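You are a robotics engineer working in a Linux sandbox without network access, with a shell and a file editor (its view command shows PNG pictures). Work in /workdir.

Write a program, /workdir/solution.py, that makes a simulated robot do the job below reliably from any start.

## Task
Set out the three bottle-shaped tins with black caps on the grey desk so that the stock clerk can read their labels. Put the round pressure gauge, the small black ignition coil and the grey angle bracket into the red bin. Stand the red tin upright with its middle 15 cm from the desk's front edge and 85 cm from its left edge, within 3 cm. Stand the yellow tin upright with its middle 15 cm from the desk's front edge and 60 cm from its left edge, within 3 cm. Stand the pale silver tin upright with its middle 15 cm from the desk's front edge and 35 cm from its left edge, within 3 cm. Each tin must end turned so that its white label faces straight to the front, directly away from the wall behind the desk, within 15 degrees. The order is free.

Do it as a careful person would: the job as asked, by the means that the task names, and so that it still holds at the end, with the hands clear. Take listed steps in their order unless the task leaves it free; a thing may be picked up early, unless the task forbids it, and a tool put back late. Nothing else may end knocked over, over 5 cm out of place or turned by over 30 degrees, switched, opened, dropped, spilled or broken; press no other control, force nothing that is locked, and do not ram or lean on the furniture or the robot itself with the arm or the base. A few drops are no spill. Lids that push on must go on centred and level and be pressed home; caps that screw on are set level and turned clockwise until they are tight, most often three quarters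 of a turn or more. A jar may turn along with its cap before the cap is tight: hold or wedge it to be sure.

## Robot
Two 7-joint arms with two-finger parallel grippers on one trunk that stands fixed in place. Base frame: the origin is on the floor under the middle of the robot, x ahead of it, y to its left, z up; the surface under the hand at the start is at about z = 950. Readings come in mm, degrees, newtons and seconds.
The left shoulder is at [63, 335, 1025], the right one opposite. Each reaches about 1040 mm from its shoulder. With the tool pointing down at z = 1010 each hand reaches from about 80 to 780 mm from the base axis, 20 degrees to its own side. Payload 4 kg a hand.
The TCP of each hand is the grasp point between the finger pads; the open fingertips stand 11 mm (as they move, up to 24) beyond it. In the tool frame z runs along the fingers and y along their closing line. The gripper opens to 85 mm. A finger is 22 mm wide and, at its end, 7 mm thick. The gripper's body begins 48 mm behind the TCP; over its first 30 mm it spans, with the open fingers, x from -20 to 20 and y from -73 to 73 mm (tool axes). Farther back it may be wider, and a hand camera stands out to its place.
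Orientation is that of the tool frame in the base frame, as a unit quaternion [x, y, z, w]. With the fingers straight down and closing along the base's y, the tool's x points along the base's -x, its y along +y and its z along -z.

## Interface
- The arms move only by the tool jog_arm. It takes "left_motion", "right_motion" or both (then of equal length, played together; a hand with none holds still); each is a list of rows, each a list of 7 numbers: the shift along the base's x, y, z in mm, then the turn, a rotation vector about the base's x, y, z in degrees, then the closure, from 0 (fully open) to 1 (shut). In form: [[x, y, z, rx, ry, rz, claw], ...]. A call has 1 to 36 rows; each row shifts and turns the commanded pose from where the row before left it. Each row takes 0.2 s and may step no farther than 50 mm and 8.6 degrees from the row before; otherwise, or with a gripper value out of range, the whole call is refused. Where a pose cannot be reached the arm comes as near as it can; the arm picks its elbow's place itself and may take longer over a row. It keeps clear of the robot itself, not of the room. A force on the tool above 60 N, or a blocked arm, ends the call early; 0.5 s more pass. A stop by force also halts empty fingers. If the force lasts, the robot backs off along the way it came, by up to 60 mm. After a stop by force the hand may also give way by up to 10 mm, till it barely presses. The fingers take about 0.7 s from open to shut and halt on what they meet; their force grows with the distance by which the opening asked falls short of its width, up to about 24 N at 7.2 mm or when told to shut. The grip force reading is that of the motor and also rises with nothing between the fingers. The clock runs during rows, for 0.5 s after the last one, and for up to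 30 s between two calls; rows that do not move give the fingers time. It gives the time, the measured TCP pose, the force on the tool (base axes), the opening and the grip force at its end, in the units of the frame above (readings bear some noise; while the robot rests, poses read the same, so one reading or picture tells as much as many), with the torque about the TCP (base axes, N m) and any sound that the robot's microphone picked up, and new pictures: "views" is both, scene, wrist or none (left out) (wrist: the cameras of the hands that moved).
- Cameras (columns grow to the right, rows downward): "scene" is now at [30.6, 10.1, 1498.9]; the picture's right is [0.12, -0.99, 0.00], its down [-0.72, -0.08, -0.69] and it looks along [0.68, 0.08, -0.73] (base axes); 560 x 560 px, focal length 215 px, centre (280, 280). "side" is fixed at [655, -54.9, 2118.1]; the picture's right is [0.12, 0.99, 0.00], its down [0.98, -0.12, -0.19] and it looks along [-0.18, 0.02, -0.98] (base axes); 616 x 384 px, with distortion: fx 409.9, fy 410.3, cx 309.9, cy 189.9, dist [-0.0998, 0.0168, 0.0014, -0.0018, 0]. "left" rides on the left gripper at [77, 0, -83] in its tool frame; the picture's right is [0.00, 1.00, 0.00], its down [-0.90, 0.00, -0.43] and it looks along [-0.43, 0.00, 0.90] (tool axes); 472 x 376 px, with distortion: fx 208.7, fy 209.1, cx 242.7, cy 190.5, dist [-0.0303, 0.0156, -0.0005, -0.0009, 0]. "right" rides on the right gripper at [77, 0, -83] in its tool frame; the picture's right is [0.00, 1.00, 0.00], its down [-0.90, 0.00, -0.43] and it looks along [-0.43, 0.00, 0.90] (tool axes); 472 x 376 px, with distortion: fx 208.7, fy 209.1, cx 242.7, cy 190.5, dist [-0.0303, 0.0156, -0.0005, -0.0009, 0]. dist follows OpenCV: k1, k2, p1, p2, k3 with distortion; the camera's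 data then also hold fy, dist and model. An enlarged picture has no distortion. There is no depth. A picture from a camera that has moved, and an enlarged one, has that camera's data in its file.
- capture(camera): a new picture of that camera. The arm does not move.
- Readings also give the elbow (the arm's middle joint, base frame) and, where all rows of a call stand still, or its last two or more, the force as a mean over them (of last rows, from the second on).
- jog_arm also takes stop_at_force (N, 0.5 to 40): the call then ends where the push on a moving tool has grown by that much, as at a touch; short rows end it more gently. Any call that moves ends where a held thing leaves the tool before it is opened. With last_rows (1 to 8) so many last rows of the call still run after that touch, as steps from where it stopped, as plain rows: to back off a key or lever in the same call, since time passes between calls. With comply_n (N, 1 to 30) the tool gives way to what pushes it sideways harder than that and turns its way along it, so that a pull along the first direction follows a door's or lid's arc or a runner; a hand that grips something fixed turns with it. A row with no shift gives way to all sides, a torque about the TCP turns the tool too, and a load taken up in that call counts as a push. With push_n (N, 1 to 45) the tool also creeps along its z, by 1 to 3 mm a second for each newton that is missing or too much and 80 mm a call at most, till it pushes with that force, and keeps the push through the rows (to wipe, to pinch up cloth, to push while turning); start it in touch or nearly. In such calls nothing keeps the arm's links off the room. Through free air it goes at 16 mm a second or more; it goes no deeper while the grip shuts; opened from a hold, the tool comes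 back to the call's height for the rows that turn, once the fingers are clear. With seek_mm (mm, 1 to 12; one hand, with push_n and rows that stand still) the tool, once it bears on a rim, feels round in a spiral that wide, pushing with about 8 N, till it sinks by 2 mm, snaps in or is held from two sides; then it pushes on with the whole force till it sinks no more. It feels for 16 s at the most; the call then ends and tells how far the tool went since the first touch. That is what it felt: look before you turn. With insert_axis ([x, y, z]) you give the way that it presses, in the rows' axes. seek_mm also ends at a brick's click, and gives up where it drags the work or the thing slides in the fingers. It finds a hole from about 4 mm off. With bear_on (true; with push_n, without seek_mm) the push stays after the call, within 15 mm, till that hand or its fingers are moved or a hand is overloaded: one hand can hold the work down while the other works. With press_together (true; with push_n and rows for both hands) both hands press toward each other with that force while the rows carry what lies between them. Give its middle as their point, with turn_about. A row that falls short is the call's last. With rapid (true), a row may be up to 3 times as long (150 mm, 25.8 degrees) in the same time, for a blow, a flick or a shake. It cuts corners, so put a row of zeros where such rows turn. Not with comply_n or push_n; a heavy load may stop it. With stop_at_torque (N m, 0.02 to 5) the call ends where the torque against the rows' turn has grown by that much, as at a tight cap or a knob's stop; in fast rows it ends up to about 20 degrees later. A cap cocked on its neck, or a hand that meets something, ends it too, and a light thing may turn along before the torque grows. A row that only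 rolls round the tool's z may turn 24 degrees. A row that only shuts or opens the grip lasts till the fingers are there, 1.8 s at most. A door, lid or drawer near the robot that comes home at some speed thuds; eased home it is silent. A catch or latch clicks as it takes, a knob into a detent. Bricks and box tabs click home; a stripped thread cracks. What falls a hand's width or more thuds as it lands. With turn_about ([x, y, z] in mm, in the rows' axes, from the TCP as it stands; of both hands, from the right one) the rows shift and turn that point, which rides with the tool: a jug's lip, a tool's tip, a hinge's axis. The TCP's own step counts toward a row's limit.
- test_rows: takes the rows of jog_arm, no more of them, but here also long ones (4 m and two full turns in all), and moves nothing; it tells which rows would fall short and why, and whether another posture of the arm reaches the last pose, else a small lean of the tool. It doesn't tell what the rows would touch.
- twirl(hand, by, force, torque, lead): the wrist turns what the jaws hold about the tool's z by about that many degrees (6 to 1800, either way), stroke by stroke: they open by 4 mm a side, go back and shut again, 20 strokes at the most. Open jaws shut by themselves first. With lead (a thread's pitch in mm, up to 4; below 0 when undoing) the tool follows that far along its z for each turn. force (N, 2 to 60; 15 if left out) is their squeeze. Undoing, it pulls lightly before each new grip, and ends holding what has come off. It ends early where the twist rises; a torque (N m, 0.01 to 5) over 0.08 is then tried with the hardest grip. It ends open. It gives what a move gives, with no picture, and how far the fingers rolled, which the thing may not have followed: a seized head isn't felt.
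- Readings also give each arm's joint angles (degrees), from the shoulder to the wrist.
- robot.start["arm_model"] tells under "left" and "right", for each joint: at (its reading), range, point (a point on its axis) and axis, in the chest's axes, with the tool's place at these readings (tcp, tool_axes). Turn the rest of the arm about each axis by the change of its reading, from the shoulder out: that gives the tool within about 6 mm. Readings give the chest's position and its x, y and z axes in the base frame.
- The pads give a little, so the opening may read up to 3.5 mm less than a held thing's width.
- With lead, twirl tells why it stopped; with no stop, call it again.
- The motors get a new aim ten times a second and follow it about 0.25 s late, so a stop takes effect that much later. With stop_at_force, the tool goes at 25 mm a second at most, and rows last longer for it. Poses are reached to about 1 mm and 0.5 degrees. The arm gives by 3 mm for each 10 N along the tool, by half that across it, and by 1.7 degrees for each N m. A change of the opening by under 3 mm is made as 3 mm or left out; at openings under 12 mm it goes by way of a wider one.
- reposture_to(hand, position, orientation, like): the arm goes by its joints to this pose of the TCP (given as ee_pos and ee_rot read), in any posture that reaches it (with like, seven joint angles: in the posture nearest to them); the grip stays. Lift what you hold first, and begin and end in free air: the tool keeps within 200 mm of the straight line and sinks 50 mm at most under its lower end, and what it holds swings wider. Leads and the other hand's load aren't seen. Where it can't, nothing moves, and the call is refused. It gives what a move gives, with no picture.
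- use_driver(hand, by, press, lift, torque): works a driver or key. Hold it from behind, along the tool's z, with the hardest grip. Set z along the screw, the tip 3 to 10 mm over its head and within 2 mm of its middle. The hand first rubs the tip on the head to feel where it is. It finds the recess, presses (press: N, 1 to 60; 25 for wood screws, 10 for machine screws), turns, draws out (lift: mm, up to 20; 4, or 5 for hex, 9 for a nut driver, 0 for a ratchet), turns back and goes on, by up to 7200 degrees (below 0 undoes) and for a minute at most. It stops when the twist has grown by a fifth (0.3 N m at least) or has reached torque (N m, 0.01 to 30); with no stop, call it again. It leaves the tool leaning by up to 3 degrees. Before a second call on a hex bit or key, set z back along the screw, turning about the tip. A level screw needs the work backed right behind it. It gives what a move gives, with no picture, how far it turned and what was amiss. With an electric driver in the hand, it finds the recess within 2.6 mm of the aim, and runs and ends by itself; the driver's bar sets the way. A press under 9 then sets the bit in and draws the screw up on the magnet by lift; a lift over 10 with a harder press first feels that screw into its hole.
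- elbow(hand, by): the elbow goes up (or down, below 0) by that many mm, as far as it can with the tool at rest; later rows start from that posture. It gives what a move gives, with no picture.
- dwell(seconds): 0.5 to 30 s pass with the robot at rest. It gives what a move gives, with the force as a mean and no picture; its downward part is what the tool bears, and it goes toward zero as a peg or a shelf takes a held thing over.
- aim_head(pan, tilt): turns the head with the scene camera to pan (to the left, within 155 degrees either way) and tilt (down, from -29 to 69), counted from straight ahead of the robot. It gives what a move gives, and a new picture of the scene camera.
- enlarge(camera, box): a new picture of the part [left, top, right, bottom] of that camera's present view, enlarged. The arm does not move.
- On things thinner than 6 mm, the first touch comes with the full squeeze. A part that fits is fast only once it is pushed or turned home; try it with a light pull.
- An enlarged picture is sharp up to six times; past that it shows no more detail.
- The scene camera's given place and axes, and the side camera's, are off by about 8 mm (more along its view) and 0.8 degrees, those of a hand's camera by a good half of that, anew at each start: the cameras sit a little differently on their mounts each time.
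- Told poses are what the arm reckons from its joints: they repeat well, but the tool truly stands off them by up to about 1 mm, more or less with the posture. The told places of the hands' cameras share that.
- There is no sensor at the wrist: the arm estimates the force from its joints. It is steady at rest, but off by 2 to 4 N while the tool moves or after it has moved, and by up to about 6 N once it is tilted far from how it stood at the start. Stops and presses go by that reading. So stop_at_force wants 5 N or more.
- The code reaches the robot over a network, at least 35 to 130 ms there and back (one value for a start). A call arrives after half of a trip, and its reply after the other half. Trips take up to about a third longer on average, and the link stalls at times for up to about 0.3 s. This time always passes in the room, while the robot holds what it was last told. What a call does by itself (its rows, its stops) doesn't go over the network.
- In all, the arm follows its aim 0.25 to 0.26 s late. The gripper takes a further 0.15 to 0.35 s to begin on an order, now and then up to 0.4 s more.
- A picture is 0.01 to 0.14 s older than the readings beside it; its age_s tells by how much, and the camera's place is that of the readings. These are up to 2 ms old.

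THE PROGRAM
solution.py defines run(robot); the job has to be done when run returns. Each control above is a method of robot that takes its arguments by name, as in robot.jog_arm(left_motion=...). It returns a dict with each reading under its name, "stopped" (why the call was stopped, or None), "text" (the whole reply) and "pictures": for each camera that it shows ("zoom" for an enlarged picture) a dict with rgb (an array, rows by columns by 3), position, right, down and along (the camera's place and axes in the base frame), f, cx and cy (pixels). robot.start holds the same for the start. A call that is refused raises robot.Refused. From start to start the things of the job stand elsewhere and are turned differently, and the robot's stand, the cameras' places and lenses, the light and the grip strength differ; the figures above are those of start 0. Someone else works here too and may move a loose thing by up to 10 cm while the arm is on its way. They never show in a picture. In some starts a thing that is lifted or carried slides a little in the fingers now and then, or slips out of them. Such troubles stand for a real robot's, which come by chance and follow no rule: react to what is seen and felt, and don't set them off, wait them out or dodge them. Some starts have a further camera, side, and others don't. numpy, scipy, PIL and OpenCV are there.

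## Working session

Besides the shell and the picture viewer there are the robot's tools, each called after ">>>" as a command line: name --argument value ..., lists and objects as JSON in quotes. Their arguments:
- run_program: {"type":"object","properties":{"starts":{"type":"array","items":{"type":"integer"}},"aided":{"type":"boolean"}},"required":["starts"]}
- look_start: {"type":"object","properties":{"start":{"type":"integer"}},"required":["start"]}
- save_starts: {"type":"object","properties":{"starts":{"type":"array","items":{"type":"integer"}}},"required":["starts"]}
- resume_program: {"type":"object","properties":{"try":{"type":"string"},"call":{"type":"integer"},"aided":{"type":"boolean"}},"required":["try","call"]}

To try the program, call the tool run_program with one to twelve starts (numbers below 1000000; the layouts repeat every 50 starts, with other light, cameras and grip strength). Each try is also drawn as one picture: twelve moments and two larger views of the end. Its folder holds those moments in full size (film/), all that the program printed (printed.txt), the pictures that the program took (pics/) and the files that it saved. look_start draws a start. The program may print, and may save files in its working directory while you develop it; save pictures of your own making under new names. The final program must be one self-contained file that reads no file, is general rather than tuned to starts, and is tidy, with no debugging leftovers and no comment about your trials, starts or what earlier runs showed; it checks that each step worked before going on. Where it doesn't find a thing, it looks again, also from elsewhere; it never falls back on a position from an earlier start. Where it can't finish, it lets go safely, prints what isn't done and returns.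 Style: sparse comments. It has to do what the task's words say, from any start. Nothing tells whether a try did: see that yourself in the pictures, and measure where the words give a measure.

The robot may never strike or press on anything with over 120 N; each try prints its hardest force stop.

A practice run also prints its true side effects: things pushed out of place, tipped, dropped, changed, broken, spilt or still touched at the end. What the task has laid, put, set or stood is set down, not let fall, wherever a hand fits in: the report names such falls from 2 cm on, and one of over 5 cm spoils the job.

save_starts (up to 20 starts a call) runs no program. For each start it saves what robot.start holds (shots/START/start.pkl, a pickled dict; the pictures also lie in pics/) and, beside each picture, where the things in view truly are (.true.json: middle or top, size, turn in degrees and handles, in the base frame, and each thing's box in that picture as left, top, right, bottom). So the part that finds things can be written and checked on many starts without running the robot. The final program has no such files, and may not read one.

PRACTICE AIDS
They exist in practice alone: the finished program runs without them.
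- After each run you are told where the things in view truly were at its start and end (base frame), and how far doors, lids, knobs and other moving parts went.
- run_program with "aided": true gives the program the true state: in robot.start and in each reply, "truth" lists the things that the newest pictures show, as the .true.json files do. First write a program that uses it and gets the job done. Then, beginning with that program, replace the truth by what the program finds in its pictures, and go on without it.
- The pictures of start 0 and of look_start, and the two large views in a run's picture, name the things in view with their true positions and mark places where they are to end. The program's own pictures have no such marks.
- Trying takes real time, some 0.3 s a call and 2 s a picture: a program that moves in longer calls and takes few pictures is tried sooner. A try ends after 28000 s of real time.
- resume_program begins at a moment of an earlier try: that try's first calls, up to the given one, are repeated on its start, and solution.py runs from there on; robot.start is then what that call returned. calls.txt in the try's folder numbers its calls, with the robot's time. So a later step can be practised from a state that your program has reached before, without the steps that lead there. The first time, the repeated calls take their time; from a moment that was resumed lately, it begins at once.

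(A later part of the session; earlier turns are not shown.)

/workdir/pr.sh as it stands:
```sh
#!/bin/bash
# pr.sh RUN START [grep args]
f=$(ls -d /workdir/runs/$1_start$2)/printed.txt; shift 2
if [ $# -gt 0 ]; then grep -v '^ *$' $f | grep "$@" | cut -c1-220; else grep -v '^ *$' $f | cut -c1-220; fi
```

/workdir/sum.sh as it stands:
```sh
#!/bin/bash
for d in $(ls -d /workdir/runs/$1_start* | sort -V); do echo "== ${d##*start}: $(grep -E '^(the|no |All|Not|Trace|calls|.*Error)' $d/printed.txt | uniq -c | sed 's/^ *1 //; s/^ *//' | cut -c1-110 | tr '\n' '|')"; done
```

```bash
cd /workdir; ./sum.sh 013; ./pr.sh 013 9 | tail -80
```

```text
== 9: the gauge lies elsewhere now|6 the fingers met something over the gauge|the coil met something on its way down|All done.|calls 294 time 535.1 cpu 77|
== 25: All done.|calls 228 time 447.6 cpu 71|
== 26: the yellow tin slipped out of the fingers|All done.|calls 236 time 447.6 cpu 73|
== 27: All done.|calls 233 time 468.0 cpu 71|
spot#230 yellow tin scene True [0.85] [644.   56.9 950.    0. ] ERR [-1.  -1.1  0.   0. ]
INSPECT yellow tin -192.00215511953417 turn 11.8 true [645.  58. 950. 169.]
   #231 t437 left 14rows [ 641.1   58.  1200. ] op 85.1 j [24 37 -4 29  3 95  0]   
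spot#232 yellow tin left True [0.9] [645.9  57.9 950.    0. ] ERR [ 0.9 -0.1  0.   0. ]
   #233 t438 left 2rows [ 643.5   58.9 1172.8] op 85.1 j [24 39 -4 29  3 95  0]   
   #234 t440 left 7rows g [ 642.7   58.8 1127.3] op 85.1 j [24 38 -4 40  3 87 -1]   
spot#235 yellow tin left True [0.88] [645.9  58.7 950.    0. ] ERR [0.9 0.7 0.  0. ]
   #236 t443 left 4rows [ 642.7   58.8 1127.1] op 44.6 j [24 38 -4 40  3 87 -1]   
   #237 t446 left 13rows [ 398.9   96.4 1157.7] op 44.6 j [ 25   3 -10  85   0  77   1]   
   #238 t449 left 12rows g [ 399.2   96.3 1127.5] op 44.6 j [ 25   3 -10  91   1  72   0] row 12 (left hand): TOUCH  
   #239 t450 left 4rows [ 399.2   96.3 1127.5] op 44.6 j [ 25   3 -10  91   1  72   0]   
   #240 t452 left 4rows [ 399.2   97.1 1127.8] op 85.1 j [ 25   3 -10  91   1  72   0]   
   #241 t454 left 3rows [ 399.2   96.6 1168.2] op 85.1 j [ 25   3 -10  83   0  79   1]   
   #242 t454 left 2rows [ 399.1   96.8 1198.9] op 85.1 j [ 25   3 -10  77   0  84   1]   
   #243 t457 left 12rows [ 329.9  469.9 1200.4] op 85.1 j [ -6  -1  21  79   1 102   0]   
spot#244 yellow tin scene True [0.89] [398.8  95.1 950.    0. ] ERR [-2.2  0.1  0.   0. ]
INSPECT yellow tin -203.12776313152895 turn 22.9 true [401.  95. 950. 159.]
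   #245 t461 left 12rows [ 398.9   94.5 1199.7] op 85.1 j [ 28  15 -10  60   2 104   9]   
spot#246 yellow tin left True [0.88] [402.9  94.1 950.    0. ] ERR [ 1.9 -0.9  0.   0. ]
   #247 t462 left 2rows [ 403.    94.6 1173.9] op 85.1 j [ 28  15 -10  66   3  99   8]   
   #248 t464 left 7rows g [ 403.2   94.1 1127.4] op 85.1 j [ 27  15 -10  75   2  91   9]   
spot#249 yellow tin left True [0.86] [401.8  95.3 950.    0. ] ERR [0.8 0.3 0.  0. ]
   #250 t467 left 4rows [ 402.9   93.8 1127.8] op 44.9 j [ 27  14 -10  75   2  91   9]   
   #251 t469 left 7rows [ 402.6   94.5 1157.6] op 44.9 j [ 29  14  -7  69   2  96 -14]   
   #252 t472 left 12rows g [ 400.7   94.3 1127.9] op 44.9 j [ 29  14  -7  75   2  91 -14] row 12 (left hand): TOUCH  
   #253 t473 left 4rows [ 400.8   94.2 1127.9] op 44.9 j [ 29  14  -7  75   2  91 -14]   
   #254 t475 left 4rows [ 400.7   94.3 1127.9] op 85.1 j [ 29  14  -7  75   2  91 -14]   
   #255 t476 left 3rows [ 400.9   94.3 1167.7] op 85.1 j [ 29  14  -7  68   2  98 -14]   
   #256 t477 left 2rows [ 401.3   94.7 1200. ] op 85.1 j [ 30  15  -7  60   2 104 -14]   
   #257 t480 left 11rows [ 329.3  469.4 1200.1] op 85.1 j [ -5  -1  22  80   0 102   0]   
spot#258 yellow tin scene True [0.89] [396.   95.6 950.    0. ] ERR [-3.   0.6  0.   0. ]
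INSPECT yellow tin -179.46381490354926 turn -0.7 true [ 399.   95.  950. -178.]
spot#259 silver tin scene True [0.93] [608.5 221.1 950.    0. ] ERR [1.5 0.1 0.  0. ]
INSPECT silver tin None turn 158.8 true [607. 221. 950.  69.]
route [ 505.7  161.1 1200.1    0.2    0.1] [ 608.5  221.1 1200.   -40.     6.5]
   #260 t484 left 15rows [ 609.3  221.5 1199.9] op 85.1 j [ 10  35  -4  29   3 110  40]   
spot#261 silver tin left True [0.91] [608.5 221.1 950.    0. ] ERR [1.5 0.1 0.  0. ]
   #262 t485 left 2rows [ 608.   220.8 1172.5] op 85.1 j [ 10  38  -4  29   2 110  40]   
   #263 t488 left 7rows g [ 609.2  220.3 1127.7] op 85.1 j [ 10  37  -4  38   2 104  39]   
spot#264 silver tin left True [0.91] [608.5 221.1 950.    0. ] ERR [1.5 0.1 0.  0. ]
   #265 t490 left 4rows [ 608.9  220.2 1128.3] op 44.6 j [ 10  37  -4  38   2 104  39]   
route [ 505.9  160.2 1157.9  -39.7    0. ] [ 402.7  344.4 1157.9  105.4    0. ]
   #266 t498 left 32rows [ 402.6  345.7 1158.4] op 44.6 j [  14    4   19   82   -1   94 -102]   
   #267 t500 left 12rows g [ 403.2  344.5 1128.5] op 44.6 j [  14    4   18   88   -1   89 -102] row 11 (left hand): TOUCH  
   #268 t502 left 4rows [ 403.3  344.5 1128.5] op 44.6 j [  14    4   18   88   -1   89 -102]   
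   #269 t504 left 4rows [ 403.3  344.5 1128.5] op 85.1 j [  14    4   18   88   -1   89 -102]   
   #270 t505 left 3rows [ 402.7  344.4 1168.5] op 85.1 j [  14    4   18   80   -1   96 -103]   
   #271 t506 left 2rows [ 403.   344.1 1199.8] op 85.1 j [  14    4   18   74   -1  102 -103]   
   #272 t509 left 13rows [ 329.8  470.  1200.1] op 85.1 j [  0  -1  27  79   1 102   0]   
spot#273 silver tin scene True [0.93, 0.92] [405.7 343.3 950.    0. ] ERR [-0.3  1.3  0.   0. ]
INSPECT silver tin -132.72771433556002 turn -47.5 true [ 406.  342.  950. -133.]
   #274 t511 left 5rows [ 406.1  342.7 1199.8] op 85.1 j [ 11   5  16  73  -1 102 -18]   
spot#275 silver tin left True [0.77] [405.7 342.1 950.    0. ] ERR [-0.3  0.1  0.   0. ]
   #276 t512 left 2rows [ 405.3  342.4 1172.9] op 85.1 j [ 11   4  15  79  -1  97 -17]   
   #277 t514 left 7rows g [ 406.2  342.3 1128.1] op 85.1 j [ 11   4  15  87  -1  89 -18]   
spot#278 silver tin left True [0.68] [405.7 342.1 950.    0. ] ERR [-0.3  0.1  0.   0. ]
   #279 t517 left 4rows [ 406.1  342.2 1128.2] op 44.9 j [ 11   4  15  87  -1  89 -18]   
   #280 t519 left 10rows [ 403.2  344.5 1157.4] op 44.9 j [ 9  4 12 82 -1 94 29]   
   #281 t522 left 12rows g [ 403.1  344.7 1128.6] op 44.9 j [ 8  4 12 88 -1 89 30] row 11 (left hand): TOUCH  
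   #282 t524 left 4rows [ 403.2  344.7 1128.6] op 44.9 j [ 8  4 12 88 -1 89 30]   
   #283 t526 left 4rows [ 403.1  344.5 1128.3] op 85.1 j [ 8  4 12 88 -1 89 30]   
   #284 t527 left 3rows [ 402.8  344.9 1168.9] op 85.1 j [ 8  4 12 80 -1 96 30]   
   #285 t528 left 2rows [ 402.5  344.3 1199.6] op 85.1 j [  8   5  12  74  -1 102  30]   
   #286 t530 left 9rows [ 329.6  470.2 1200.3] op 85.1 j [ -4  -1  23  80   1 102   0]   
spot#287 silver tin scene True [0.93, 0.93] [401.7 345.4 950.    0. ] ERR [-1.3  0.4  0.   0. ]
INSPECT silver tin -182.74843589858605 turn 2.5 true [ 403.  345.  950. -180.]
   #288 t532 right 4rows [ 425.4 -445.2 1199.4] op 84.8 j [-14  10   5  67  -1 103   2]   
spot#289 bin right True [0.7] [ 454.6 -446.   950.    12.8] ERR [ 1.6 -3.   0.  -0.2]
spot#290 gauge right True [0.89] [ 450.5 -454.2  954.   142.7] ERR [-2.2  0.3  0.  -1.3]
spot#290 coil right True [0.7] [ 360.7 -510.4  950.   148.7] ERR [-1.3 -1.4 -4.  -1.3]
spot#290 bracket right True [0.92] [ 532.3 -450.1  954.   102.5] ERR [ 1.3 -1.1  0.   0.5]
   #291 t535 right 4rows [ 329.4 -469.6 1200.3] op 84.8 j [-19  -1   9  79   0 102   1]   
spot#292 red tin scene True [0.89] [ 396.9 -157.6  950.     0. ] ERR [-3.1 -0.6  0.   0. ]
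INSPECT red tin 181.72929552068234 turn -1.9 true [ 400. -157.  950. -177.]
spot#293 yellow tin scene True [0.93] [396.7  95.6 950.    0. ] ERR [-2.3  0.6  0.   0. ]
INSPECT yellow tin -179.47652376620297 turn -0.7 true [ 399.   95.  950. -178.]
spot#294 silver tin scene True [0.93, 0.93] [402.7 346.3 950.    0. ] ERR [-0.3  1.3  0.   0. ]
INSPECT silver tin -182.75290011141507 turn 2.6 true [ 403.  345.  950. -180.]
All done.
calls 294 time 535.1 cpu 77
```

```bash
cd /workdir; cat src/c_arm.py src/d_job.py
```

```text
# ---------------------------------------------------------------- arms

class Trouble(Exception):
    """A step did not go as planned."""


class Arm:
    def __init__(self, robot, side):
        self.robot, self.side, self.reading = robot, side, robot.start
        self.sign = 1 if side == "left" else -1
        self.shoulder = np.array([62.0, 335.0 * self.sign, 1025.0])
        self.rest = np.array([330.0, 470.0 * self.sign, 1200.0, 0.0, 0.0])
        self.asked = OPEN

    @property
    def position(self):
        return np.array(self.reading[self.side + "_ee_pos"], float)

    @property
    def rotation(self):
        return Rotation.from_quat(self.reading[self.side + "_ee_rot"])

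    @property
    def opening(self):
        return float(np.clip(self.reading[self.side + "_opening"], 0, OPEN))

    @property
    def here(self):
        radial = Rotation.from_euler("z", self.azimuth(self.position), degrees=True)
        _, tilt, roll = (radial.inv() * self.rotation * DOWN.inv()).as_euler("XYZ", degrees=True)
        return np.r_[self.position, wrap(roll - 180), max(-tilt, 0)]

    @property
    def pieces(self):
        return [self.rotation.apply(piece) + self.position for piece in hand_pieces(self.opening)]

    def azimuth(self, points):
        return bearing(points[..., :2] - self.shoulder[:2])

    def orientation(self, waypoints):
        angles = np.stack([self.azimuth(waypoints), -waypoints[..., 4], 180 + waypoints[..., 3]], -1)
        return Rotation.from_euler("ZYZ", angles, degrees=True) * DOWN

    def least_lean(self, points):
        """The smallest lean that neither stretches the arm out nor bends the wrist to its stop."""
        leans = np.arange(0, 60.1, 0.5)
        out = apart(points, self.shoulder)[..., None] - HAND * np.sin(np.radians(leans))
        up = points[..., 2:3] - self.shoulder[2] + HAND * np.cos(np.radians(leans))
        span = np.hypot(out, up)
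        bend = np.arccos(np.clip((span ** 2 + FOREARM ** 2 - UPPER_ARM ** 2) / (2 * span * FOREARM), -1, 1))
        fits = (span < UPPER_ARM + FOREARM - 22) & (np.degrees(np.arctan2(up, out) - bend) - leans < 22)
        return np.where(fits.any(-1), leans[fits.argmax(-1)], leans[-1])

    def reachable(self, waypoints):
        waypoints = np.array(waypoints, float)
        waypoints[..., 4] = np.maximum(waypoints[..., 4], self.least_lean(waypoints))
        return waypoints

    def between(self, stops, step):
        """Waypoints along the stops, about step mm of travel of the hand's outer parts apart."""
        legs = [np.linspace(a, b, 2 + int(np.linalg.norm((b - a) * (1, 1, 1, 2, 4)) / step))[1:]
                for a, b in zip(stops, stops[1:])]
        return self.reachable(np.vstack(legs))

    def rows(self, stops, pace):
        rows, position, rotation = [], self.position, self.rotation
        start = self.here
        for stop in stops:
            path = self.between([start, self.reachable(stop)], min(pace / 3, 3))
            for i, (point, turned) in enumerate(zip(path[:, :3], self.orientation(path))):
                shift, turn = point - position, np.degrees((turned * rotation.inv()).as_rotvec())
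                if np.linalg.norm(shift) >= pace or np.linalg.norm(turn) >= 6.5 or i == len(path) - 1:
                    rows.append([*shift, *turn])
                    position, rotation = point, turned
            start = path[-1]
        return rows

    def jog(self, rows, **options):
        """Plays the rows; gives why they were cut short, or None."""
        rows = [[*map(float, row), 1 - self.asked / OPEN] for row in rows]
        for i in range(0, len(rows), 36):
            self.reading = self.robot.jog_arm(**{self.side + "_motion": rows[i:i + 36]}, views="none", **options)
            if self.reading["stopped"]:
                return self.reading["stopped"]
        return None

    def move(self, *stops, pace=40.0):
        stopped = self.jog(self.rows(stops, pace) + [np.zeros(6)])
        if stopped or np.linalg.norm(self.position - stops[-1][:3]) > 8:
            raise Trouble(f"the {self.side} hand did not get there ({stopped or 'out of reach'})")

    def feel(self, stop, pace=4.0):
        """Creeps toward the stop till something is touched; gives the height that is left."""
        for force in (6, 8):
            if not self.jog(self.rows([stop], pace), stop_at_force=force) or self.position[2] - stop[2] < 10:
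                break
        return self.position[2] - stop[2]

    def grip(self, opening):
        self.asked = opening
        self.jog([np.zeros(6)] * 4)
        return self.opening

    def repose(self, waypoint):
        """Goes to the waypoint by the joints, with the elbow upright over the line from the shoulder."""
        like = [-self.sign * self.azimuth(waypoint), 10, 0, 70, 0, 100, -self.sign * waypoint[3]]
        self.reading = self.robot.reposture_to(hand=self.side, position=waypoint[:3].tolist(), like=list(map(float, like)),
                                               orientation=self.orientation(waypoint).as_quat().tolist())

    @property
    def askew(self):
        return abs(self.reading[self.side + "_joint angles"][2]) > 30

    def carried(self, points, waypoints):
        """Where points of the tool frame are at each of the waypoints."""
        return points @ self.orientation(waypoints).as_matrix().swapaxes(-1, -2) + waypoints[..., None, :3]

    def in_hand(self, points):
        return self.rotation.inv().apply(points - self.position)


# ---------------------------------------------------------------- the job

@dataclass
class Hold:
    """A way to take a part: where along its x, closing in which direction, fingertips how high."""
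    x: float
    closing: float
    width: float
    tips: float
    opening: float
    cost: float = 0.0


HOLDS = {
    "gauge": [Hold(0, 90 + skew, 64, 3, OPEN, abs(skew) / 15) for skew in (0, -20, 20, -40, 40)],
    "coil": [Hold(0, 90, 46, 3, OPEN), Hold(0, 90, 46, 3, 72, 2), Hold(0, 90, 46, 3, 60, 6)],
    "bracket": [Hold(41.5, 0, 7, 11, 36), Hold(41.5, 0, 7, 11, 22, 3), Hold(22, 90, 50, 2, 70, 25)],
}
BIN_SPOTS = {"gauge": 0.0, "coil": 90.0, "bracket": -90.0}
CAP_WIDTH, CAP_MIDDLE = 45.0, DESK + 166
TIN_LIFT, PART_LIFT = 30.0, 38.0


class Job:
    def __init__(self, robot):
        self.robot = robot
        self.left, self.right = self.arms = Arm(robot, "left"), Arm(robot, "right")
        self.errors = {camera: np.zeros(6) for camera in MOUNT_SPREAD}
        self.poses, self.labels, self.unknown = {}, {}, []
        self.watched, self.tumbled = {}, {}
        self.lost, self.done = set(KINDS), set()
        self.head = self.corner = None

    # looking

    def hand_view(self, arm):
        picture = self.robot.capture(camera=arm.side)["pictures"][arm.side]
        return View(arm.side, picture, self.errors[arm.side], arm.pieces[:5])

    def head_view(self, point, radius):
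        head = self.head.recalibrated(self.errors)
        half = max(47, radius * head.picture["f"] / ((point - head.eye) @ head.axes[:, 2]))
        centre = np.clip(head.project(point), half, np.array(head.rgb.shape[1::-1]) - half)
        box = [int(v) for v in (*(centre - half), *(centre + half))]
        picture = self.robot.enlarge(camera="scene", box=box)["pictures"]["zoom"]
        return View("scene", picture, self.errors["scene"], self.left.pieces + self.right.pieces)

    def desk_views(self):
        self.park(*self.arms)
        return [self.head_view(np.array([500, y, DESK + 50]), 310) for y in (300, -50, -400)]

    def look_from(self, arm, waypoint):
        self.travel(arm, np.array(waypoint, float))
        return self.hand_view(arm)

    def look_around(self, point):
        sides = np.arange(-144, 145, 72)
        places = point[:2] + 40 * heading(self.right.azimuth(point) + sides)
        return [self.look_from(self.right, (*place, HOVER + 20, side, 0)) for place, side in zip(places, sides)]

    def survey(self):
        for arm in self.arms:
            up, back = np.zeros((2, 6))
            up[2], back[0] = HOVER - arm.position[2], min(300 - arm.position[0], 0)
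            arm.jog([up / 4] * 4 + [back / 8] * 8)
        for arm in self.arms:
            arm.repose(arm.rest)
        self.head = View("scene", self.robot.aim_head(pan=0, tilt=45)["pictures"]["scene"], np.zeros(6))
        views = self.desk_views()
        for name, kind in KINDS.items():
            for pose, _ in search(views, kind, DESK_CELLS, 105)[:1]:
                self.note(name, pose)
        tins = np.array([self.poses[name] for name in TINS if name in self.poses])
        if not len(tins):
            raise Trouble("no tin is in sight")
        row, middle, end = tins[:, 0].min(), tins[:, 1].mean(), tins[:, 1].max()
        self.unknown = [(row, 2000, end + 80, 2000, 0, 2000)]
        for name, spare in zip((*TINS, "bin"), (40, 40, 40, 120)):
            if name in self.poses:
                x, y, _ = placed(np.vstack(KINDS[name].body), self.poses[name]).T
                self.unknown.append((x.max() + 25, 2000, y.min() - spare, y.max() + spare, 0, DESK + 175))
        views.append(self.look_from(self.left, (row - 200, end + 170, HOVER, 0, 25)))
        for arm, y in ((self.left, middle + 30), (self.right, middle - 260)):
            views += [self.look_from(arm, (row - 110, y, HOVER + 20, twist, 0)) for twist in (-115, 0, 115)]
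        views = self.calibrate(views)
        self.corner = desk_corner(views + [self.head.recalibrated(self.errors)], np.array([row, middle]))
        if self.corner is None:
            views += [self.look_from(self.left, (row - 220, end + 250, 1260, twist, 15)) for twist in (-60, 30)]
            self.corner = desk_corner(views, np.array([row, middle]))

    def calibrate(self, views):
        for radius in (40, 12):
            sightings = []
            for view, (name, pose) in product(views, self.poses.items()):
                kind = KINDS[name]
                for score, rough in match(view, kind, pose, radius, pose[3:], kind.grain):
                    score, fine = settle(view, kind, rough) if score > 0.3 else (0, None)
                    if score > kind.least:
                        sightings.append((view, name, fine[:3] + (0, 0, kind.plane)))
            self.errors = mounting_errors([s for s in sightings if s[1] != "bin"])
            views = [view.recalibrated(self.errors) for view in views]
            for name in {name for _, name, _ in sightings}:
                self.poses[name][:2] = np.median(
                    [view.recalibrated(self.errors).retraced(view, point)[:2]
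                     for view, seen, point in sightings if seen == name], 0)
        return views

    def note(self, name, pose):
        self.poses[name] = pose
        self.lost.discard(name)
        self.tumbled.pop(name, None)

    def spot(self, name, view, near=None, slack=0.06):
        """Looks for a thing where it is expected, then around there; notes its pose if it shows."""
        near = self.poses[name] if near is None else near
        for pose, _ in search([view], KINDS[name], [near], 20, slack) or search([view], KINDS[name], [near], 140, min(slack, 0)):
            self.note(name, pose)
            return True
        return False

    def arm_for(self, name, *places):
        if name not in TINS:
            return self.right
        return min(self.arms, key=lambda arm: max(apart(place, arm.shoulder) for place in places))

    def look_over(self, name, pose, slack=0.0):
        """Looks for a thing with a hand camera from above that pose."""
        arm = self.arm_for(name, pose)
        return any(self.spot(name, self.look_from(arm, (pose[0] - 30, pose[1], HOVER, twist, 0)), pose, slack)
                   for twist in (0, -90 * arm.sign))

    def watch(self, name):
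        """Takes pictures of where a part will cross the bin's rim, by which to find it if it falls."""
        tray = self.poses["bin"]
        point = placed(np.clip(local(self.poses[name][:3], tray), (-110, -50, 0), (110, 50, 0)), tray)
        self.watched = {name: (point, self.look_around(point))}

    def find_tumbled(self, name):
        """Looks for a part in any attitude, as that which is new since it was watched."""
        self.check_bin()
        point, before = self.watched[name]
        outline = new_outline(before, self.look_around(point), point)
        for other, pose in self.poses.items():
            if other != name:
                outline = outline[KINDS[other].distance(local(outline, pose)) > 3]
        outline = largest_cluster(outline)
        if outline is None:
            return False
        middle, size, yaw = cv2.minAreaRect(np.float32(outline[:, :2]))
        high = np.percentile(outline[:, 2], 95) > BIN_RIM + 15
        self.note(name, np.r_[middle, BIN_RIM if high else DESK, yaw + 90 * (size[1] > size[0])])
        self.tumbled[name] = outline
        return True

    def find(self, name):
        """Looks for a lost thing where it last was, in the bin, and then all over the desk."""
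        last = [raised(self.poses[name], DESK)] if name in self.poses else []
        if name in self.watched and (self.look_over(name, *last, -0.05) or self.find_tumbled(name)):
            return
        if last and self.look_over(name, *last):
            return
        if name in PARTS and self.look_over(name, raised(self.poses["bin"], BIN_FLOOR)):
            return
        for pose, _ in search(self.desk_views(), KINDS[name], DESK_CELLS, 105, slack=0.1)[:3]:
            if self.look_over(name, pose):
                return
        for y in np.arange(-550, 400, 180):
            view = self.look_from(self.left if y > 100 else self.right, (400, y, 1240, 0, 15))
            for pose, _ in search([view], KINDS[name], DESK_CELLS, 105, slack=0.05)[:1]:
                if self.look_over(name, pose):
                    return
        raise Trouble(f"the {name} is not in sight")

    def know(self, name):
        if name in self.lost:
            self.find(name)

    # moving

    def crowding(self, arm, waypoints, opening, wanted, load=None, skip=None):
        """For each waypoint, a cost for all that comes nearer than wanted to the hand and its load."""
        points = filled(hand_pieces(opening))
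        points = arm.carried(points if load is None else np.vstack([points, load]), waypoints)
        gaps = [KINDS[name].distance(local(points, pose)) for name, pose in self.poses.items() if name != skip]
        gaps += [np.maximum(block_distance(points, *zone), -60) / 3 + wanted - 8 for zone in self.unknown]
        return sum((np.maximum(wanted - gap.min(-1), 0) ** 2 / wanted for gap in gaps), np.zeros(len(waypoints)))

    def route(self, arm, start, end, wanted=25, load=None, skip=None):
        """A level way to the waypoint: straight if that is clear, else by the best point between."""
        def cost(stops):
            path = arm.between([start, *stops], 30)
            crowding = self.crowding(arm, path, arm.opening, wanted, load, skip)
            return 0.5 * len(path) + crowding.sum(), crowding.max()
< truncated lines 317-337 >
... *arms):
        for arm in arms:
            if np.abs(arm.here - arm.rest).max() > 10:
                self.travel(arm, arm.rest)

    def follow(self, arm, name, grasp, must_show=False):
        """Looks at the thing under the hand and gives the grasp as it fits its present pose."""
        before = self.poses[name]
        if not self.spot(name, self.hand_view(arm)) and must_show:
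            self.lost.add(name)
            raise Trouble(f"the {name} is not where it was")
        after = self.poses[name]
        point, turn = placed(local(grasp[:3], before), after), wrap(after[3] - before[3], 180)
        if apart(point, grasp) > 20 or abs(turn) > 15:
            raise Trouble(f"the {name} lies elsewhere now")
        return np.r_[point, grasp[3] + turn, grasp[4]]

    def take(self, arm, name, grasp, width, opening):
        """Grips a thing, with looks at it on the way down; gives its outline in the tool frame."""
        arm.asked = opening
        self.travel(arm, raised(grasp, HOVER))
        grasp = self.follow(arm, name, grasp, must_show=True)
        if name in PARTS:
            arm.move(raised(grasp, grasp[2] + 75))
            grasp = self.follow(arm, name, grasp)
        arm.move(raised(grasp, grasp[2] + 45))
        if arm.feel(grasp, 5) > 4:
            raise Trouble(f"the fingers met something over the {name}")
        load = arm.in_hand(filled([placed(piece, self.poses[name]) for piece in KINDS[name].body]))
        self.follow(arm, name, grasp)
        if abs(arm.grip(0) - width) > 5:
            raise Trouble(f"the fingers missed the {name}")
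        return load

    def check_grip(self, arm, name):
        if arm.reading["stopped"] and arm.grip(0) < 3 or arm.opening < 3:
            self.poses[name] = np.r_[arm.position[:2], DESK, self.poses[name][3]]
            self.lost.add(name)
            raise Trouble(f"the {name} slipped out of the fingers")

    def carry(self, arm, name, stops):
        """Moves the held thing along the stops, higher once it has slid or met something; tells by how much."""
        for extra in (0, 20, 40):
            try:
                arm.move(*(raised(stop, stop[2] + extra) for stop in stops), pace=25)
                self.check_grip(arm, name)
                return extra
            except Trouble:
                self.check_grip(arm, name)
                stops = arm.between([stops[0], *stops], 25)
                nearest = np.linalg.norm(stops[:, :3] + (0, 0, extra) - arm.position, axis=1).argmin()
                stops = [raised(arm.here, stops[nearest, 2]), *stops[nearest:]]
        raise Trouble(f"the {name} cannot be carried there")

    def set_down(self, arm, name, end, slid, leeway=8):
        """Lowers the held thing till it is borne and lets go, unless it meets something too early."""
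        if arm.position[2] > end[2] + slid + 35:
            arm.feel(raised(end, end[2] + slid + 22), 5)
        height = arm.feel(raised(end, end[2] - leeway), 2.5) - leeway
        self.check_grip(arm, name)
        if height > slid + 24:
            return False
        self.let_go(arm, borne=True)
        return True

    def take_back(self, arm, name, stops):
        self.carry(arm, name, [raised(stop, stops[-1][2]) for stop in stops[::-1]])
        raise Trouble(f"the {name} met something on its way down")

    def let_go(self, arm, borne=False):
        """Opens the fingers once what they hold is borne, and brings the hand clear."""
        if arm.asked == 0:
            if arm.opening > 3 and not borne:
                arm.feel(raised(arm.here, DESK + 22), 2.5)
            arm.grip(OPEN if arm.position[2] > DESK + 140 else min(arm.opening + 14, OPEN))
        if arm.position[2] < HOVER - 5:
            arm.jog(arm.rows([raised(arm.here, arm.position[2] + 40)], 12) if arm.position[2] < HOVER - 40 else [])
            arm.jog(arm.rows([raised(arm.here, HOVER)], 40) + [np.zeros(6)])
        if arm.asked < OPEN:
            arm.grip(OPEN)
        if arm.askew:
            arm.repose(arm.reachable(raised(arm.here, HOVER)))

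    # parts

    def in_bin(self, name):
        if name in self.lost or "bin" not in self.poses:
            return False
        x, y, z = np.abs(local(self.poses[name][:3], self.poses["bin"]))
        return x < 142 and y < 72 and z < 30

    def check_bin(self):
        """Finds the bin anew and the parts that should lie in it."""
        inside = [name for name in PARTS if name not in self.tumbled and self.in_bin(name)]
        self.lost.add("bin")
        self.find("bin")
        view = self.hand_view(self.right)
        for name in inside:
            if not self.spot(name, view):
                self.lost.add(name)
            if not self.in_bin(name):
                self.done.discard(name)

    def part_grasp(self, arm, name):
        pose, options = self.poses[name], []
        for hold, side in product(HOLDS[name], (-90, 90)):
            point = placed(np.array([hold.x, 0, hold.tips + fingertip(hold.width)]), pose)
            twist = wrap(pose[3] + hold.closing + side - arm.azimuth(point))
            grasp = arm.reachable(np.r_[point, twist, 0])
            cost = (hold.cost + 3 * self.crowding(arm, grasp[None], hold.opening, 18, skip=name)[0]
                    + abs(twist) / 40 + 999 * (abs(twist) > MAX_TWIST))
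            options.append((cost, grasp, hold.width, hold.opening))
        return min(options, key=lambda option: option[0])[1:]

    def tumbled_grasp(self, arm, name):
        """A grasp of the top of a part of which only the outline is known, with nothing else between the fingers."""
        outline, options = self.tumbled[name], []
        for depth, twist, spare in product((18, 30), np.arange(-MAX_TWIST, MAX_TWIST + 1, 10), (12, 20, 32)):
            tips = max(np.percentile(outline[:, 2], 90) - depth, DESK + 3)
            top = outline[outline[:, 2] > tips + 5]
            frame = np.r_[top.mean(0), arm.azimuth(top.mean(0)) + twist]
            low, high = np.percentile(local(top, frame), (2, 98), axis=0)
            width = min(high[1] - low[1], OPEN - 1)
            opening = min(width + spare, OPEN)
            grasp = arm.reachable(np.r_[placed((low + high) / 2, frame)[:2], tips + fingertip(width), twist, 0])
            gap = grid(np.array([-11, 11]), np.linspace(-opening / 2, opening / 2, 20), fingertip(width))
            crowding = self.crowding(arm, grasp[None], opening, 10, gap.reshape(-1, 3), name)[0]
            if crowding < 7 and width < OPEN - 8:
                cost = 2 * crowding + width / 5 + 150 / (opening - width) + abs(twist) / 80 - depth / 3
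                options.append((cost, grasp, opening))
        if not options:
            raise Trouble(f"there is no room for the fingers at the {name}")
        return min(options, key=lambda option: option[0])[1:]

    def take_tumbled(self, arm, name):
        grasp, arm.asked = self.tumbled_grasp(arm, name)
        self.travel(arm, raised(grasp, HOVER))
        arm.move(raised(grasp, max(grasp[2] + 45, BIN_RIM + 35)))
        self.lost.add(name)
        if arm.feel(grasp, 5) > 8 or arm.grip(0) < 3:
            raise Trouble(f"the fingers missed the {name}")
        outline = self.tumbled[name][::5]
        return arm.in_hand(np.vstack([outline, outline * (1, 1, 0) + (0, 0, DESK)]))

    def bin_moved(self):
        """Looks at the bin past the hand; if it has moved, so has what lies in it."""
        before = self.poses["bin"]
        inside = [name for name in PARTS if self.in_bin(name)]
        if not self.spot("bin", self.head_view(before[:3], 290)) or apart(before, self.poses["bin"]) < 15:
            self.poses["bin"] = before
            return False
        for name in inside:
            self.poses[name] = self.poses[name] + (*(self.poses["bin"] - before)[:2], 0, 0)
        return True

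    def bin_slot(self, arm, name, load, middle):
        """The waypoint that rests the held part on a free piece of the bin's floor."""
        tray = np.r_[self.poses["bin"][:3], wrap(self.poses["bin"][3] - 45, 180) + 45]
        u, v, facing = np.array(list(product(np.arange(-105, 106, 15), range(-24, 25, 12), range(0, 360, 30)))).T
        facing = facing + tray[3]
        slots = np.pad(placed(np.c_[u, v, np.full(len(u), 25)], tray), ((0, 0), (0, 2)))
        slots[:, :2] -= middle[0] * heading(facing) + middle[1] * heading(facing - 90)
        slots[:, 3] = wrap(facing - arm.azimuth(slots))
        slots = arm.reachable(slots)
        slots[:, 2] += BIN_FLOOR - arm.carried(load, slots)[..., 2].min(-1)
        cost = (3 * self.crowding(arm, slots, min(arm.opening + 14, OPEN), 18, load, name)
                + (np.abs(u - BIN_SPOTS[name]) + np.abs(v)) / 6 + np.abs(slots[:, 3] - arm.here[3]) / 60
                + slots[:, 4] / 2 + 999 * (np.abs(slots[:, 3]) > MAX_TWIST))
        return slots[cost.argmin()]

    def way_to_bin(self, arm, name, load, slot):
        """Stops that keep the part low over the desk for as long as that is clear."""
        start = raised(arm.here, slot[2] + BIN_RIM + 16 - BIN_FLOOR)
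        high = np.vstack([start, arm.between([start, *self.route(arm, start, raised(slot, start[2]), 14, load, name)], 25)])
        low = high.copy()
        low[:, 2] = arm.position[2] + PART_LIFT
        extra = np.subtract(*(self.crowding(arm, path, arm.opening, 25, load, name) for path in (low, high)))
        rise = np.argmax(np.r_[extra[1:] > 0.5, True])
        return [*low[:rise + 1], *high[rise:]]

    def stow(self, name):
        arm = self.right
        if "bin" in self.lost:
            self.check_bin()
        self.know(name)
        if self.in_bin(name):
            return True
        if name not in self.watched:
            self.watch(name)
        if name in self.tumbled:
            load = self.take_tumbled(arm, name)
        else:
            load = self.take(arm, name, *self.part_grasp(arm, name))
        middle = arm.in_hand(self.poses[name][:3])
        slot = self.bin_slot(arm, name, load, middle)
        leeway = max(arm.position[2] - fingertip(arm.opening) - DESK, 8)
        stops = self.way_to_bin(arm, name, load, slot)
        slid = self.carry(arm, name, stops)
        if self.bin_moved():
            slot = self.bin_slot(arm, name, load, middle)
            slid += self.carry(arm, name, [raised(slot, arm.position[2])])
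        if not self.set_down(arm, name, slot, slid, leeway):
            self.lost.add("bin")
            self.take_back(arm, name, stops)
        self.poses[name] = np.r_[arm.carried(middle[None], slot)[0, :2], BIN_FLOOR, 0]
        self.lost.discard(name)
        self.check_bin()
        return self.in_bin(name)

    # tins

    def goal(self, name):
        return placed(np.array([FROM_FRONT, -FROM_LEFT[name], 0]), self.corner)

    def blocked(self, name):
        return any(KINDS[other].distance(local(self.goal(name) + (0, 0, 5), pose)) < TIN_RADIUS + 4
                   for other, pose in self.poses.items() if other != name)

    def turn_needed(self, name):
        label = self.labels[name]
        if label is None:
            label = bearing(self.poses[name][:2] - self.head.eye[:2])
        return wrap(self.corner[3] + 180 - label)

    def inspect(self, name):
        """Reads a tin's place and the direction of its label; tells whether both are right."""
        self.park(*self.arms)
        for radius in (120, 240):
            before = self.poses[name]
            view = self.head_view(raised(before[:3], DESK + 90), radius)
            if self.spot(name, view) and apart(before, self.poses[name]) < radius - 80:
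                self.labels[name] = label_direction(view, self.poses[name])
                return (self.labels[name] is not None and abs(self.turn_needed(name)) < 6
                        and apart(self.poses[name], self.goal(name)) < 12)
        self.lost.add(name)
        raise Trouble(f"the {name} is not where it was")

    def tin_moves(self, arm, name):
        """Waypoints that take a tin by its cap and stand it on its goal, turned if the hand is upright."""
        caps = np.array([raised(place[:3], CAP_MIDDLE) for place in (self.poses[name], self.goal(name))])
        lean = arm.least_lean(caps + (0, 0, 12 + TIN_LIFT)).max()
        along = np.c_[np.sin(np.radians(lean)) * heading(arm.azimuth(caps)), np.full(2, -np.cos(np.radians(lean)))]
        ends = caps - along * (fingertip(CAP_WIDTH) - 10)
        if lean > 0:
            return np.c_[ends, (0, 0), (lean, lean)]
        turn = self.turn_needed(name) + arm.azimuth(ends[0]) - arm.azimuth(ends[1])
        options = np.array([np.c_[ends, (twist, wrap(twist + turn)), (0, 0)]
                            for twist in np.arange(-MAX_TWIST, MAX_TWIST + 1, 10)])
        twists = options[..., 3]
        cost = (self.crowding(arm, options.reshape(-1, 5), OPEN, 25, skip=name).reshape(-1, 2).sum(1)
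                + (twists ** 2).sum(1) / 4000 + 999 * (np.abs(twists[:, 1]) > MAX_TWIST))
        return options[cost.argmin()]

    def stand(self, name):
        self.know(name)
        if self.inspect(name):
            return True
        if self.blocked(name):
            raise Trouble(f"the place for the {name} is taken")
        arm = self.arm_for(name, self.poses[name], self.goal(name))
        grasp, end = self.tin_moves(arm, name)
        load = self.take(arm, name, grasp, CAP_WIDTH, OPEN)
        start = raised(arm.here, end[2] + TIN_LIFT)
        stops = [start, *self.route(arm, start, raised(end, start[2]), 25, load, name)]
        if not self.set_down(arm, name, end, self.carry(arm, name, stops)):
            self.take_back(arm, name, stops)
        self.note(name, np.r_[self.goal(name), 0])
        return False

    # all of it

    def work(self):
        """Works on each thing till it is seen to be right, then goes over all of them once more."""
        tries = dict.fromkeys(PARTS + (TINS if self.corner is not None else ()), 0)
        for most in (9, 12):
            self.done.clear()
            self.lost.add("bin")
            while waiting := [name for name, count in tries.items() if name not in self.done and count < most]:
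                name = min(waiting, key=lambda n: (n in TINS, n in TINS and self.blocked(n)))
                tries[name] += 1
                try:
                    if self.stand(name) if name in TINS else self.stow(name):
                        self.done.add(name)
                except (Trouble, self.robot.Refused) as trouble:
                    print(trouble)
                    for arm in self.arms:
                        self.let_go(arm)


def run(robot):
    job = Job(robot)
    try:
        job.survey()
        job.work()
        job.park(*job.arms)
    except (Trouble, robot.Refused) as trouble:
        print(trouble)
        for arm in job.arms:
            job.let_go(arm)
    missing = [name for name in PARTS + TINS if name not in job.done]
    print("Not done: " + ", ".join(missing) if missing else "All done.")
```

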